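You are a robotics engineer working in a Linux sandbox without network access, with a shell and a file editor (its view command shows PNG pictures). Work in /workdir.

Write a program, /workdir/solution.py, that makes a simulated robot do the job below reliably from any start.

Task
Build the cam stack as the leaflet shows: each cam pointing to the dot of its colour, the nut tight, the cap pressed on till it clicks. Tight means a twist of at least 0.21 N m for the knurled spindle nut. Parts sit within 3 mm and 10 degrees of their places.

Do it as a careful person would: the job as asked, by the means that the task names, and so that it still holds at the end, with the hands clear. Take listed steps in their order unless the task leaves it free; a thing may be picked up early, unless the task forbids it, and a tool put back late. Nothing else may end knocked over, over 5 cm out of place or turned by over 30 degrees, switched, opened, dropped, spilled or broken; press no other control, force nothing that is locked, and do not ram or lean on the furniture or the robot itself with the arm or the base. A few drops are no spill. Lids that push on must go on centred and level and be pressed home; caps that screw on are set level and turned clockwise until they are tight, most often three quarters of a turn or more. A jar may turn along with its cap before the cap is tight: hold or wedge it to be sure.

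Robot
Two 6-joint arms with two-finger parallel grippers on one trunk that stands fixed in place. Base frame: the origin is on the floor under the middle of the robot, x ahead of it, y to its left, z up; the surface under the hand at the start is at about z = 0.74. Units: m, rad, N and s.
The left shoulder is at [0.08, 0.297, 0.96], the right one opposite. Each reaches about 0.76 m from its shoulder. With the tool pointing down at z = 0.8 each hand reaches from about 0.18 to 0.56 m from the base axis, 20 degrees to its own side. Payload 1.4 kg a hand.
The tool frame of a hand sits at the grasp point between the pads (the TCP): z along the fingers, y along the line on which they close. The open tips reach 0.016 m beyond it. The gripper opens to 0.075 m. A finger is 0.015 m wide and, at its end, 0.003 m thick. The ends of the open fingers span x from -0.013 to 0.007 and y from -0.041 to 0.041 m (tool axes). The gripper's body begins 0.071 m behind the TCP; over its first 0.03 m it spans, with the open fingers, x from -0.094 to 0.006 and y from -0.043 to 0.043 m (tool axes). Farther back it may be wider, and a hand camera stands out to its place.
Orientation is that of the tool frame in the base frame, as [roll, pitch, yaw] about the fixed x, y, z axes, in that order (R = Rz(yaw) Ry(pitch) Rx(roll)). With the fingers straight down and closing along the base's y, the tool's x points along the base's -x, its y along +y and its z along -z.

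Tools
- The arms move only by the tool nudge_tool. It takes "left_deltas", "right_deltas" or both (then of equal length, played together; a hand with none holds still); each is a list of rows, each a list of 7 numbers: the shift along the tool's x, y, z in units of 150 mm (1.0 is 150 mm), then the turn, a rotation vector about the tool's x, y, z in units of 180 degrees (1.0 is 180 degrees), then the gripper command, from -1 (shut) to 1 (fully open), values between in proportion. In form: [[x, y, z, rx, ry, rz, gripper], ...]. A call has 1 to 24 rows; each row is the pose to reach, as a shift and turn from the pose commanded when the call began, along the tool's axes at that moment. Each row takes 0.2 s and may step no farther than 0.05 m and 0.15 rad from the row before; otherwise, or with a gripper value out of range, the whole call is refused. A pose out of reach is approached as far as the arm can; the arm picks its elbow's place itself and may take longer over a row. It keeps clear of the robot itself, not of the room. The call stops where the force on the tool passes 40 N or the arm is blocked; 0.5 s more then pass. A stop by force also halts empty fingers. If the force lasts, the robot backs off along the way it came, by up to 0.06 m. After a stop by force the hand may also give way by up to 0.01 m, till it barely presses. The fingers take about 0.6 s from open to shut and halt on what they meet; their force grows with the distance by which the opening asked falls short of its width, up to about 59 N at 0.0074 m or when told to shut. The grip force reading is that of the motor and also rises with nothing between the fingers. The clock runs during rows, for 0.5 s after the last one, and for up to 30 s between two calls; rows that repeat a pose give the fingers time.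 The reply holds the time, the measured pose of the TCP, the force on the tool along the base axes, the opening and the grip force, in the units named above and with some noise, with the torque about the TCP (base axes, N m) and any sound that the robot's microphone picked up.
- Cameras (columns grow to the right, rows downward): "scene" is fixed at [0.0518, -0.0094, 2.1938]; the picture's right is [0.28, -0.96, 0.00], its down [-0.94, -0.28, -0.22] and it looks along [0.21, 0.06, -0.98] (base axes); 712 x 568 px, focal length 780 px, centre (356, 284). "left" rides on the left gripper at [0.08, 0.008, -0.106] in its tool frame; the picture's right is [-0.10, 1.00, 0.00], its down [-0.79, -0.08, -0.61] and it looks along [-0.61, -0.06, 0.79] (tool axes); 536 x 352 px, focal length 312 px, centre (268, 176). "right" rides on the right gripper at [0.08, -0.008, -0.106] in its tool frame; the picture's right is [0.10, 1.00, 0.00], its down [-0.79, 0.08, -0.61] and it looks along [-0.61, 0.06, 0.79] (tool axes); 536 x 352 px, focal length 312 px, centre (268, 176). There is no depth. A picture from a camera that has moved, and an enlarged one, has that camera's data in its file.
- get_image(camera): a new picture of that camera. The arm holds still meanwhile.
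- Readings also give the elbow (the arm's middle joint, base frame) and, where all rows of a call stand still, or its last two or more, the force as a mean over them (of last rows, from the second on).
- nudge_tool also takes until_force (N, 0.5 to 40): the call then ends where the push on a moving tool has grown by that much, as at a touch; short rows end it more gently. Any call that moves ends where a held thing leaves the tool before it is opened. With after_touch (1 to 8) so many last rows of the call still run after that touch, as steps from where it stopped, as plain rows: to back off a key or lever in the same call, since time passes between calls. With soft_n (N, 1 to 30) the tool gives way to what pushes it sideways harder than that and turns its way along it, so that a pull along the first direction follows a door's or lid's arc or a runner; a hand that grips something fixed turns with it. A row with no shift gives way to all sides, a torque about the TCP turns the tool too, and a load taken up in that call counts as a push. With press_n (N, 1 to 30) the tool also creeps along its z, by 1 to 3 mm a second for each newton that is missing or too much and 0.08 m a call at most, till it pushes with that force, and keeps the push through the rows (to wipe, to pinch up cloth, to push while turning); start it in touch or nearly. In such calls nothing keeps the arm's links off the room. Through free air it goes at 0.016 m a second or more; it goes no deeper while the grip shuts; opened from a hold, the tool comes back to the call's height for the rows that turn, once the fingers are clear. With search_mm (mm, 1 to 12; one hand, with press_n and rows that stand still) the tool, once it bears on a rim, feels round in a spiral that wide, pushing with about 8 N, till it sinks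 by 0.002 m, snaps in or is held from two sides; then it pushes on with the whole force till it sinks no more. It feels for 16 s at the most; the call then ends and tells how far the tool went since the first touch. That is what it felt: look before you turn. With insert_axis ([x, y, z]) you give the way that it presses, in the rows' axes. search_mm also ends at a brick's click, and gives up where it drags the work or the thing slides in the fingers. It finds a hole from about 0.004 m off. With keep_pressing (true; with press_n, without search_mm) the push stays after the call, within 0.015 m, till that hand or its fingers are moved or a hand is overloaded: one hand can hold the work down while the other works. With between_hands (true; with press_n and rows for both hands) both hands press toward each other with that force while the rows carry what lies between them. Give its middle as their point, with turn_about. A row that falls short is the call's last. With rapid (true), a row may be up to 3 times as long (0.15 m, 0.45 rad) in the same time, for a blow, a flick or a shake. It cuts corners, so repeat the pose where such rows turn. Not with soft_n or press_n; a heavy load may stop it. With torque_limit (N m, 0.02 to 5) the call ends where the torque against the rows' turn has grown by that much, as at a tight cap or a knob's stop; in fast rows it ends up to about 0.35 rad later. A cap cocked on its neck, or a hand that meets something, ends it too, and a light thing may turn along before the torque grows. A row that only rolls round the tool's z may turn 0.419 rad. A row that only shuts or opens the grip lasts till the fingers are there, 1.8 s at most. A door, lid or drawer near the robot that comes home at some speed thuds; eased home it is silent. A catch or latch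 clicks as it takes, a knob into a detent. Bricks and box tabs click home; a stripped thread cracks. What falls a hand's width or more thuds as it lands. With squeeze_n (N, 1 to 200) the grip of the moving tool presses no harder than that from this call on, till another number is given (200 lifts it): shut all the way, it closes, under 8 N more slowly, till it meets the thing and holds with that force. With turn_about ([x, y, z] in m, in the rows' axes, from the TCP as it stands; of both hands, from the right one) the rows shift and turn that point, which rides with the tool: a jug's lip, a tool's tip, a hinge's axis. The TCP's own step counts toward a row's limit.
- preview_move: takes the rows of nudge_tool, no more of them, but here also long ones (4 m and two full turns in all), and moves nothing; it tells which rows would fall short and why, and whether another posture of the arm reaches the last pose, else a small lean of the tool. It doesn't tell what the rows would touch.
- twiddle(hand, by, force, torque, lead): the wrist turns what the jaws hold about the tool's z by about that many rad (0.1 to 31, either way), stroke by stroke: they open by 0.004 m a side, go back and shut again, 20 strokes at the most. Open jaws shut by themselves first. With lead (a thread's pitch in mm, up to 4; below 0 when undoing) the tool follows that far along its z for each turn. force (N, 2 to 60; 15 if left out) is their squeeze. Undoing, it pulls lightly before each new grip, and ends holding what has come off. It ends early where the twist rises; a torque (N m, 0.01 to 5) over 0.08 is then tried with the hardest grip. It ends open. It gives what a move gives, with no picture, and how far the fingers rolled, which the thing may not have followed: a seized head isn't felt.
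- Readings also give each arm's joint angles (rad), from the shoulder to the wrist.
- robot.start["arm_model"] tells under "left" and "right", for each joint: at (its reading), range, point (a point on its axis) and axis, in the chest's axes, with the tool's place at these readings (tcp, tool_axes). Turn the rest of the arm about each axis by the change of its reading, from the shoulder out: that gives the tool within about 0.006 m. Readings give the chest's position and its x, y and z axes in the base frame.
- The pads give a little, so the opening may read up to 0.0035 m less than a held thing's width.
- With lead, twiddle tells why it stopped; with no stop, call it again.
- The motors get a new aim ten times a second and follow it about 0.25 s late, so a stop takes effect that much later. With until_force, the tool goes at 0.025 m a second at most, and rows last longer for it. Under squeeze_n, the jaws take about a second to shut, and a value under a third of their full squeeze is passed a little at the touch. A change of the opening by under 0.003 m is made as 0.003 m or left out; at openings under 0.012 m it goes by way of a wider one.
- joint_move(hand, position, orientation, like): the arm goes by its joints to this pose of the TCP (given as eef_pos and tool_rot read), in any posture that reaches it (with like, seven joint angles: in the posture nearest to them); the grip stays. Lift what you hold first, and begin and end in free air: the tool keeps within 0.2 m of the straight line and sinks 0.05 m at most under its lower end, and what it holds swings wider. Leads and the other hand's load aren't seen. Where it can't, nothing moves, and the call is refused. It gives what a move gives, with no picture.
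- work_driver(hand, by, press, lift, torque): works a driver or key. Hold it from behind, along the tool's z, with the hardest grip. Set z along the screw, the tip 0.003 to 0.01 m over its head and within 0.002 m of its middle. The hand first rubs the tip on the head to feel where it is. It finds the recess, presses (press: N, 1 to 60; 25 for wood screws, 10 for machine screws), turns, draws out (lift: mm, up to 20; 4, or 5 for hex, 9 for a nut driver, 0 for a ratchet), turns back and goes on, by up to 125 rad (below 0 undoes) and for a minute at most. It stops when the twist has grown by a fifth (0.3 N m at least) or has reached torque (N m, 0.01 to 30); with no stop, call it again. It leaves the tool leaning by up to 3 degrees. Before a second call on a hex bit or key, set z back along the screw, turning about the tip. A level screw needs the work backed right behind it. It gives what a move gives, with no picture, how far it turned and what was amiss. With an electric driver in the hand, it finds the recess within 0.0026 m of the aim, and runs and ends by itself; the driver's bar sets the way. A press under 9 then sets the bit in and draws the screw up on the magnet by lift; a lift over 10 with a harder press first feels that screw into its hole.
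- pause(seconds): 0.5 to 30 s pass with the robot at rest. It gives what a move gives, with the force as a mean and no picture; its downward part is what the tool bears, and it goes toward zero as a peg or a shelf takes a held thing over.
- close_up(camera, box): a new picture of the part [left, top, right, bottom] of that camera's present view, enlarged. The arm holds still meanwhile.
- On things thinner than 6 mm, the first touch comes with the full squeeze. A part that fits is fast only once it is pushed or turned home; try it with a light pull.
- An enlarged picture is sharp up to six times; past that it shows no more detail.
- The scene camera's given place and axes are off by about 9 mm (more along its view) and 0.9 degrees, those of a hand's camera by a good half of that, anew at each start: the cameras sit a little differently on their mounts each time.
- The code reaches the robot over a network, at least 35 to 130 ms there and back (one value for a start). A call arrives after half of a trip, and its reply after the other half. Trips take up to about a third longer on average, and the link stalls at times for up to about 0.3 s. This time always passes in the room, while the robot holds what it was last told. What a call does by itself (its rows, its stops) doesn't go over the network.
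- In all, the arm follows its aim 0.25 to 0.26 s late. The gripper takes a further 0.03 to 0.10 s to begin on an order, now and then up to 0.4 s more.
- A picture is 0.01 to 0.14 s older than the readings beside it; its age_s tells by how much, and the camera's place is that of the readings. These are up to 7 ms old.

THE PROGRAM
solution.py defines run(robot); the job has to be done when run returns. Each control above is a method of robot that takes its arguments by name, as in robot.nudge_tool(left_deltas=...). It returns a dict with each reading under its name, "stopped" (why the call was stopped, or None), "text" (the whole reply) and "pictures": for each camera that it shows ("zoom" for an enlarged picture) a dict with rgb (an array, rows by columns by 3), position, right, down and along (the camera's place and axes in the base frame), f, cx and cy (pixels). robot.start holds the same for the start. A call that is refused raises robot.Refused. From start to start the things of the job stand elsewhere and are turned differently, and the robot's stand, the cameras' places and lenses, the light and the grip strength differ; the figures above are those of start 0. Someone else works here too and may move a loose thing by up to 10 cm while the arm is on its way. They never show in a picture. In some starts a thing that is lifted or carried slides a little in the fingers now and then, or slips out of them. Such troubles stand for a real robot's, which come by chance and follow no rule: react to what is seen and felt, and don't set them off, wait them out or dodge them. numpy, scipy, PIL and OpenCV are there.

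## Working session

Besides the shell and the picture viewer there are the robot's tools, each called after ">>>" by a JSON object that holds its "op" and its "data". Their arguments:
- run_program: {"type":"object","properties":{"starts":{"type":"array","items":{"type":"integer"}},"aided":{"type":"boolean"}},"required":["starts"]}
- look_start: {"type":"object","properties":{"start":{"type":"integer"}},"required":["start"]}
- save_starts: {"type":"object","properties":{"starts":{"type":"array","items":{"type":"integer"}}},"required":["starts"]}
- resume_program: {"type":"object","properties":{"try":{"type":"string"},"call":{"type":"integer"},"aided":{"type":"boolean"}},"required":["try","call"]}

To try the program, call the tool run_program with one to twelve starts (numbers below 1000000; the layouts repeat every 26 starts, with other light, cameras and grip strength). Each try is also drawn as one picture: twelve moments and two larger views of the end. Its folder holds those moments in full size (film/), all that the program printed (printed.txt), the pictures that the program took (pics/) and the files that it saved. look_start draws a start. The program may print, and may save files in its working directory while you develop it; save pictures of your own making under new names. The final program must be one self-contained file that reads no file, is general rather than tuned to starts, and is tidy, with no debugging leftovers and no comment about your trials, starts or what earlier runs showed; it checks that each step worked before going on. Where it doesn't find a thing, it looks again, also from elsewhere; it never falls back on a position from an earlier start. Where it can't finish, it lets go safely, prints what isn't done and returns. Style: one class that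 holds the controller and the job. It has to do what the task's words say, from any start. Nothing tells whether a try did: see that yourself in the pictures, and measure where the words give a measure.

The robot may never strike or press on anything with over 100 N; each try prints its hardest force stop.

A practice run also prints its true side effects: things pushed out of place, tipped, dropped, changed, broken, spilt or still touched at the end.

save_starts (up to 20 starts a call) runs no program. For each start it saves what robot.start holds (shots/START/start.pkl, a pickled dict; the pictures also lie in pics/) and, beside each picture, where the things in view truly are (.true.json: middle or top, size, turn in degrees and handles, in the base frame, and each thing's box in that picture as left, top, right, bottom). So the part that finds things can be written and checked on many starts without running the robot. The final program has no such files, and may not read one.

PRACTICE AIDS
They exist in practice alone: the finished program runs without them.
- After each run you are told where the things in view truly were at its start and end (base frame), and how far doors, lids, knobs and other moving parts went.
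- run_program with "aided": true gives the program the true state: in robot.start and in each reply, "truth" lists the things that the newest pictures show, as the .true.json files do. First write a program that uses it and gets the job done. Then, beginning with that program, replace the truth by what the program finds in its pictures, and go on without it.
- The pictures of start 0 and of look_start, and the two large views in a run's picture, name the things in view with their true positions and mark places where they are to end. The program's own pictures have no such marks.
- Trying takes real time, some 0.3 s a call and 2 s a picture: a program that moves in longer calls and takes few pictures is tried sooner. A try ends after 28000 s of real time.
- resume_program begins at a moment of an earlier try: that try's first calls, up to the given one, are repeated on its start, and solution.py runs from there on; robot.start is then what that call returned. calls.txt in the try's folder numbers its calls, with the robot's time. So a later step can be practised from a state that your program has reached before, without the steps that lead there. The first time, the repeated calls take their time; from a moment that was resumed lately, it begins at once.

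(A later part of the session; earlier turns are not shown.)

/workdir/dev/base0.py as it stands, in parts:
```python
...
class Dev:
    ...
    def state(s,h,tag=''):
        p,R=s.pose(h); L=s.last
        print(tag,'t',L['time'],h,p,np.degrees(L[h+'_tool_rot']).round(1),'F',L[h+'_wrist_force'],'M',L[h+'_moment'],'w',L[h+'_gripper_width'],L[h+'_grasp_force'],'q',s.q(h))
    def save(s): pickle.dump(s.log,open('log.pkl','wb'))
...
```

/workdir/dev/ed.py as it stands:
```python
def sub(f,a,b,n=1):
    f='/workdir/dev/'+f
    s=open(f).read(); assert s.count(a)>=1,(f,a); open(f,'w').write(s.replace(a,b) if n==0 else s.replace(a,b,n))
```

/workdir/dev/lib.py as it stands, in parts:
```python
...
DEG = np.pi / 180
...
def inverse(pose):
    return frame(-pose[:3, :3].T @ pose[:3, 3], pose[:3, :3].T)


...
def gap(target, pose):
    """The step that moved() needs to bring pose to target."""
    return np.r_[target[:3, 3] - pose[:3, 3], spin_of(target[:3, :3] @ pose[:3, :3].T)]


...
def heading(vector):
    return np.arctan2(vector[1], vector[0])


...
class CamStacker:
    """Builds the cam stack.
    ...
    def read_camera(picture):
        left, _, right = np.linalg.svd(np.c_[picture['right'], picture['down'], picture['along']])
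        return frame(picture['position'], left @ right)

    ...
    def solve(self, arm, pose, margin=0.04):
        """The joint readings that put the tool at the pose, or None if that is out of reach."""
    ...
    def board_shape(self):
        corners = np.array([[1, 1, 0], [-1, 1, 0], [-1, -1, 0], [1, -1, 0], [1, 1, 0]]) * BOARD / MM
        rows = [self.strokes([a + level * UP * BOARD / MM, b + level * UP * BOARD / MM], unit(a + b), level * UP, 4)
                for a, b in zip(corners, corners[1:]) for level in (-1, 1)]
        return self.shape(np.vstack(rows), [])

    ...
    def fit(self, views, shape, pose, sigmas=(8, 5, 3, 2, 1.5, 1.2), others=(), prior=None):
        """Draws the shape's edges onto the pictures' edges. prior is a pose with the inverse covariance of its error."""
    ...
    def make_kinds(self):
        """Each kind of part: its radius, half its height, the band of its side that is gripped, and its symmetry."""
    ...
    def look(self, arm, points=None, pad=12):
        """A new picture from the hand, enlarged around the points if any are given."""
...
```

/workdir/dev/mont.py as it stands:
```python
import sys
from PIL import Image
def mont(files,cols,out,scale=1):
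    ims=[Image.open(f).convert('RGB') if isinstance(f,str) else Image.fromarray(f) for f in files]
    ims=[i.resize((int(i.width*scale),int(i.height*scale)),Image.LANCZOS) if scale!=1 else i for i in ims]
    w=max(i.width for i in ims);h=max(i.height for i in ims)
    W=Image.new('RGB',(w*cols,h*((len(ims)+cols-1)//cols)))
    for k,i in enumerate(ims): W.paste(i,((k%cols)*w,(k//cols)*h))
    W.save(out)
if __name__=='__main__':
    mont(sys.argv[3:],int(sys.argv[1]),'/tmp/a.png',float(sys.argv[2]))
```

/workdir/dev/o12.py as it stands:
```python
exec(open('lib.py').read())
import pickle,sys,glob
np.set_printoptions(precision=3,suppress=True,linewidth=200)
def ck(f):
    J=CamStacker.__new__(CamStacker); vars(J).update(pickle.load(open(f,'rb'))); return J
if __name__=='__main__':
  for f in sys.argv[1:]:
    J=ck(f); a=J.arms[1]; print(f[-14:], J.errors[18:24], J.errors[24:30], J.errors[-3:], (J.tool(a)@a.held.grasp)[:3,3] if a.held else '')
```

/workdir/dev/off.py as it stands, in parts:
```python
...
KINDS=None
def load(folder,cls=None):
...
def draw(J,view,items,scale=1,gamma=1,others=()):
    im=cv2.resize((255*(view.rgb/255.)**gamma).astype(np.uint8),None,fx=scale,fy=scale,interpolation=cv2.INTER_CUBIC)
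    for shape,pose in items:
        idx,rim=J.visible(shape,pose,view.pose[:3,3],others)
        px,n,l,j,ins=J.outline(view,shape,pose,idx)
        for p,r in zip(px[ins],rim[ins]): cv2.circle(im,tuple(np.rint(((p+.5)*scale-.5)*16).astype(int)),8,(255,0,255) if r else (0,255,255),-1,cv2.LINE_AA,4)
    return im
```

```bash
cd /workdir/dev; cat > rp.py <<'E'
"""replay helpers: a checkpoint with a fake robot that serves the pictures of a call"""
from off import *
from PIL import Image
import off
class Fake:
    def __init__(s,folder): s.folder=folder; s.call=None
    def pic(s,camera):
        f=[f for f in glob.glob('%s/pics/%03d_*.png'%(s.folder,s.call))][0]
        j=json.load(open(f[:-4]+'.json')); j['rgb']=np.asarray(Image.open(f).convert('RGB')); return j
    def get_image(s,camera): return dict(pictures={camera:s.pic(camera)})
    def close_up(s,camera,box): return dict(pictures={'zoom':s.pic(camera)})
def ck(folder,call):
    folder='/workdir/runs/'+folder
    f=[f for f in sorted(glob.glob(folder+'/ck_*')) if int(f.split('ck_')[1][:4])<=call][-1]
    J=CamStacker.__new__(CamStacker); vars(J).update(pickle.load(open(f,'rb')))
    if off.KINDS is None: off.KINDS=J.make_kinds()
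    for k,n in zip(J.kinds.values(),off.KINDS.values()): vars(k).update(vars(n))
    J.robot=Fake(folder); return J
def view_at(J,call,arm,width=None):
    arm=J.arms[arm=='right']; J.robot.call=call; pic=J.robot.pic(arm.name)
    e=J.errors.copy(); J.errors[:]=0
    arm.joints=J.solve(arm,J.read_camera(pic)@inverse(arm.mount),-1); J.errors=e
    if width is not None: arm.width=width
    return J.look(arm)
def show(ims,cols=3):
    ims=list(ims)+[np.zeros_like(ims[0])]*(-len(ims)%cols)
    Image.fromarray(np.vstack([np.hstack(ims[k:k+cols]) for k in range(0,len(ims),cols)])).save('/tmp/a.png')
E
cat > o17.py <<'E'
from rp import *
ims=[]
for folder,call,arm,w in [('040_start11',610,'left',.048),('040_start11',613,'left',.048),('040_start1',126,'left',.048),('040_start1',129,'left',.048),('040_start12',219,'right',.036),('040_start12',222,'right',.036),('040_start18',131,'left',.048),('040_start2',298,'right',.036),('040_start4',128,'left',.075)]:
    J=ck(folder,call); v=view_at(J,call,arm,w); sh=J.board_shape(); items=[]
    for b in J.boards:
        belief = np.diag(np.array([0.005, 0.005, 1e-4, 1e-4, 1e-4, 0.015]) ** -2)
        f=J.fit([v],sh,b,(10,7,5,3,2),prior=(b,belief))
        if f.seen>0: print(folder,call,'%.2f %.2f'%(f.score,f.seen),gap(f.pose,b)[[0,1,5]]*1e3); items.append((sh,f.pose))
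    ims.append(draw(J,v,items,gamma=.6))
show(ims)
E
python3 o17.py
```

```text
Traceback (most recent call last):
  File "/workdir/dev/o17.py", line 4, in <module>
    J=ck(folder,call); v=view_at(J,call,arm,w); sh=J.board_shape(); items=[]
                         ~~~~~~~^^^^^^^^^^^^^^
  File "/workdir/dev/rp.py", line 20, in view_at
    arm=J.arms[arm=='right']; J.robot.call=call; pic=J.robot.pic(arm.name)
                                                     ~~~~~~~~~~~^^^^^^^^^^
  File "/workdir/dev/rp.py", line 8, in pic
    f=[f for f in glob.glob('%s/pics/%03d_*.png'%(s.folder,s.call))][0]
      ~~~~~~~~~~~~~~~~~~~~~~~~~~~~~~~~~~~~~~~~~~~~~~~~~~~~~~~~~~~~~~^^^
IndexError: list index out of range
```

View /tmp/a.png

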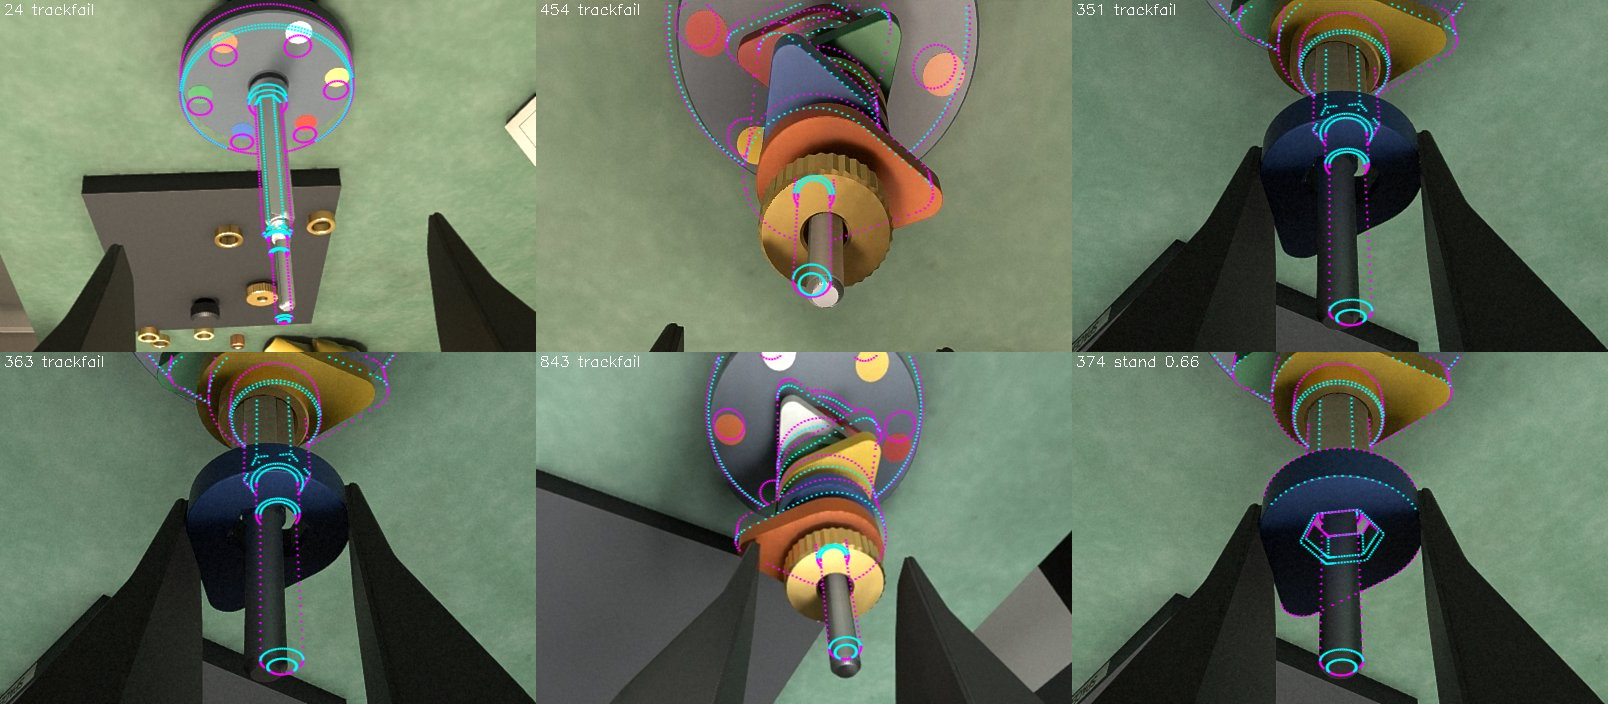

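```bash
cd /workdir/runs; ls 040_start11/pics | grep -E "^(60[4-9]|61[0-9])_.*png" | tr '\n' ' '; sed -n '1,6p;604,616p' 040_start11/calls.txt | tr '\n' ';'
```

```text
604_zoom.png 612_zoom.png 616_zoom.png 1 3.4 s nudge_tool;2 5.4 s nudge_tool;3 5.5 s get_image;4 7.1 s nudge_tool;5 7.1 s get_image;6 8.7 s nudge_tool;604 1027.3 s nudge_tool;605 1030.0 s nudge_tool;606 1030.0 s close_up;607 1030.2 s close_up;608 1035.1 s nudge_tool;609 1038.7 s nudge_tool;610 1038.8 s get_image;611 1041.9 s nudge_tool;612 1043.4 s nudge_tool;613 1043.5 s close_up;614 1044.9 s nudge_tool;615 1046.3 s nudge_tool;616 1047.6 s nudge_tool;
```

```bash
cd /workdir/runs; ls 040_start11/pics | grep png | sort -n | head -12 | tr '\n' ' '; ls 040_start11/pics | grep png | sort -n | awk -F_ '$1>540 && $1<720' | tr '\n' ' '; grep -c -E "image|close" 040_start11/calls.txt;  ls 040_start11/pics | grep -c png; grep -E "image|close" 040_start11/calls.txt | awk '$1>540 && $1<720 {printf "%s%s ", $1, substr($4,1,1)}'
```

```text
000_left.png 000_right.png 000_scene.png 004_left.png 006_left.png 008_left.png 011_left.png 013_left.png 015_left.png 018_left.png 020_left.png 023_left.png 542_left.png 544_left.png 546_left.png 551_zoom.png 553_left.png 555_left.png 557_left.png 559_left.png 561_left.png 563_left.png 565_left.png 567_left.png 569_left.png 571_left.png 574_zoom.png 590_left.png 592_left.png 595_zoom.png 602_zoom.png 604_zoom.png 612_zoom.png 616_zoom.png 627_zoom.png 628_zoom.png 631_right.png 634_zoom.png 641_zoom.png 644_zoom.png 648_zoom.png 658_zoom.png 659_zoom.png 662_left.png 665_zoom.png 676_left.png 679_zoom.png 687_zoom.png 690_zoom.png 695_zoom.png 704_zoom.png 705_zoom.png 708_right.png 712_zoom.png 718_zoom.png 890
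893
542g 545c 552c 554c 561c 565c 576c 577c 580g 583c 589c 592c 596c 606c 607c 610g 613c 623g 626c 634c 637c 642c 651c 652c 655g 658c 664c 666c 677c 678c 681c 684c 685c 713c 714c 
```

```bash
cd /workdir/dev; python3 - <<'E'
from ed import sub
sub('rp.py',"f=[f for f in glob.glob('%s/pics/%03d_*.png'%(s.folder,s.call))][0]","calls=[int(l.split()[0]) for l in open(s.folder+'/calls.txt') if 'image' in l or 'close_up' in l]\n        f=sorted(glob.glob(s.folder+'/pics/*.png'),key=lambda f:int(os.path.basename(f).split('_')[0]))[3:][calls.index(s.call)]")
E
python3 o17.py
```

```text
040_start11 610 0.08 0.08 [ 2.5837 -1.73   -3.1982]
040_start11 613 0.05 0.01 [-0.4025 -0.0854 -0.1756]
040_start1 126 0.76 0.03 [-0.1422 -2.6412  7.5278]
040_start1 129 0.04 0.00 [-0.1087 -3.3381  9.1199]
040_start12 219 0.89 0.00 [2.4803 0.6831 0.5102]
040_start12 222 0.77 0.00 [ 2.0696 -1.921  -2.2055]
040_start18 131 0.77 0.37 [-0.1958  1.1247  0.24  ]
040_start18 131 0.68 0.00 [-3.295  -4.8116  3.5835]
040_start2 298 0.82 0.00 [2.1208 2.6689 1.9882]
040_start4 128 0.86 0.26 [-0.0007  0.1135 -1.1452]
040_start4 128 0.88 0.00 [3.6793 0.4255 6.9821]
```

View /tmp/a.png

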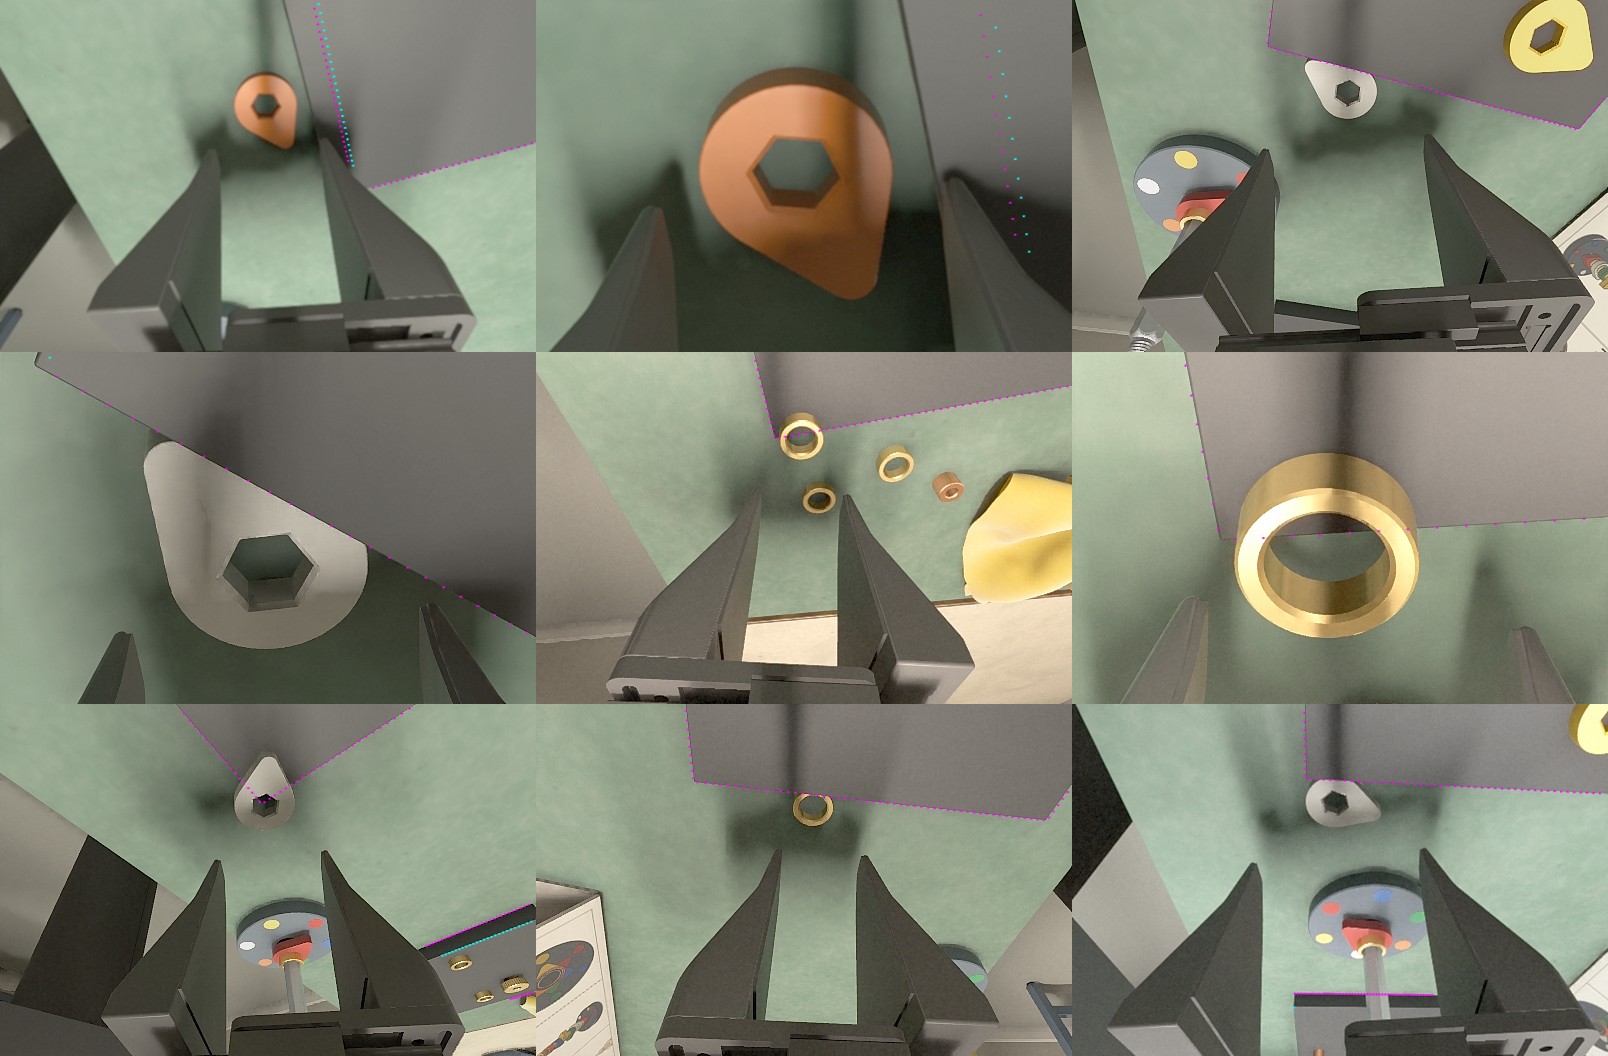

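```bash
cd /workdir/dev; cat > o18.py <<'E'
from o12 import *
for d in sys.argv[1:]:
    st=pickle.load(open('../runs/%s/state.pkl'%d,'rb'))
    tr={tuple(t['centre'][:2])+(t['yaw'],) for ts in st['truths'] if ts for t in ts if 'board' in t['name']}
    print(d,tr); last=None
    for f in sorted(glob.glob('../runs/%s/ck_*'%d)):
        J=ck(f); s=' '.join('(%.0f %.0f %.0f)'%(b[0,3]*1e3,b[1,3]*1e3,heading(b[:3,0])/DEG) for b in sorted(J.boards,key=lambda b:b[1,3]))
        if s!=last: print('   ',f.split('ck_')[1][:4],s); last=s
E
python3 o18.py 040_start11 | head -20; python3 o18.py 040_start{0,1,2,3,4,5,8,9,10,12,18} | grep -A1 start | grep -v '^--'
```

```text
040_start11 {(0.595, 0.331, -78.0), (0.537, -0.283, -98.0)}
    0048 (530 -284 82) (590 329 102)
    0072 (530 -284 82) (594 326 101)
    0089 (530 -284 82) (589 329 101)
    0123 (532 -282 81) (589 329 101)
    0155 (532 -282 81) (595 339 101)
    0185 (532 -289 81) (595 339 101)
    0215 (532 -289 81) (594 328 101)
    0296 (529 -287 82) (594 328 101)
    0329 (524 -283 82) (594 328 101)
    0348 (523 -278 82) (594 328 101)
    0498 (528 -286 81) (596 329 101)
    0532 (528 -286 81) (604 330 101)
    0551 (528 -286 81) (606 333 102)
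    0588 (528 -288 81) (606 333 102)
    0663 (527 -290 83) (606 333 102)
    0835 (525 -281 83) (606 333 102)
    1295 (528 -286 81) (600 331 103)
    1739 (529 -286 82) (600 330 103)
    2139 (528 -285 82) (599 331 103)
040_start0 {(0.47, 0.392, -85.0), (0.428, -0.174, -92.0)}
    0048 (418 -172 88) (459 392 94)
040_start1 {(0.527, -0.296, -93.0), (0.501, 0.258, -91.0)}
    0047 (513 -308 86) (506 244 88)
040_start2 {(0.438, -0.331, -95.0), (0.508, 0.268, -92.0)}
    0048 (431 -340 83) (523 255 86)
040_start3 {(0.469, -0.313, -93.0), (0.464, 0.271, -99.0)}
    0048 (466 -299 88) (443 282 83)
040_start4 {(0.389, -0.316, -90.0), (0.41, 0.25, -90.0)}
    0048 (389 -313 90) (408 254 90)
040_start5 {(0.457, 0.335, -94.0), (0.455, -0.216, -90.0)}
    0047 (440 -216 91) (444 335 85)
040_start8 {(0.524, -0.343, -90.0), (0.506, 0.271, -88.0)}
    0047 (514 -338 90) (492 277 92)
040_start9 {(0.354, -0.328, -85.0), (0.41, 0.2, -90.0)}
    0048 (355 -329 94) (415 204 90)
040_start10 {(0.505, -0.339, -93.0), (0.51, 0.25, -90.0)}
    0048 (508 -327 89) (497 261 91)
040_start12 {(0.493, -0.257, -83.0), (0.51, 0.3, -90.0)}
    0050 (471 -260 96) (495 294 88)
040_start18 {(0.555, 0.31, -87.0), (0.552, -0.257, -81.0)}
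    0048 (559 -256 100) (561 311 93)
```

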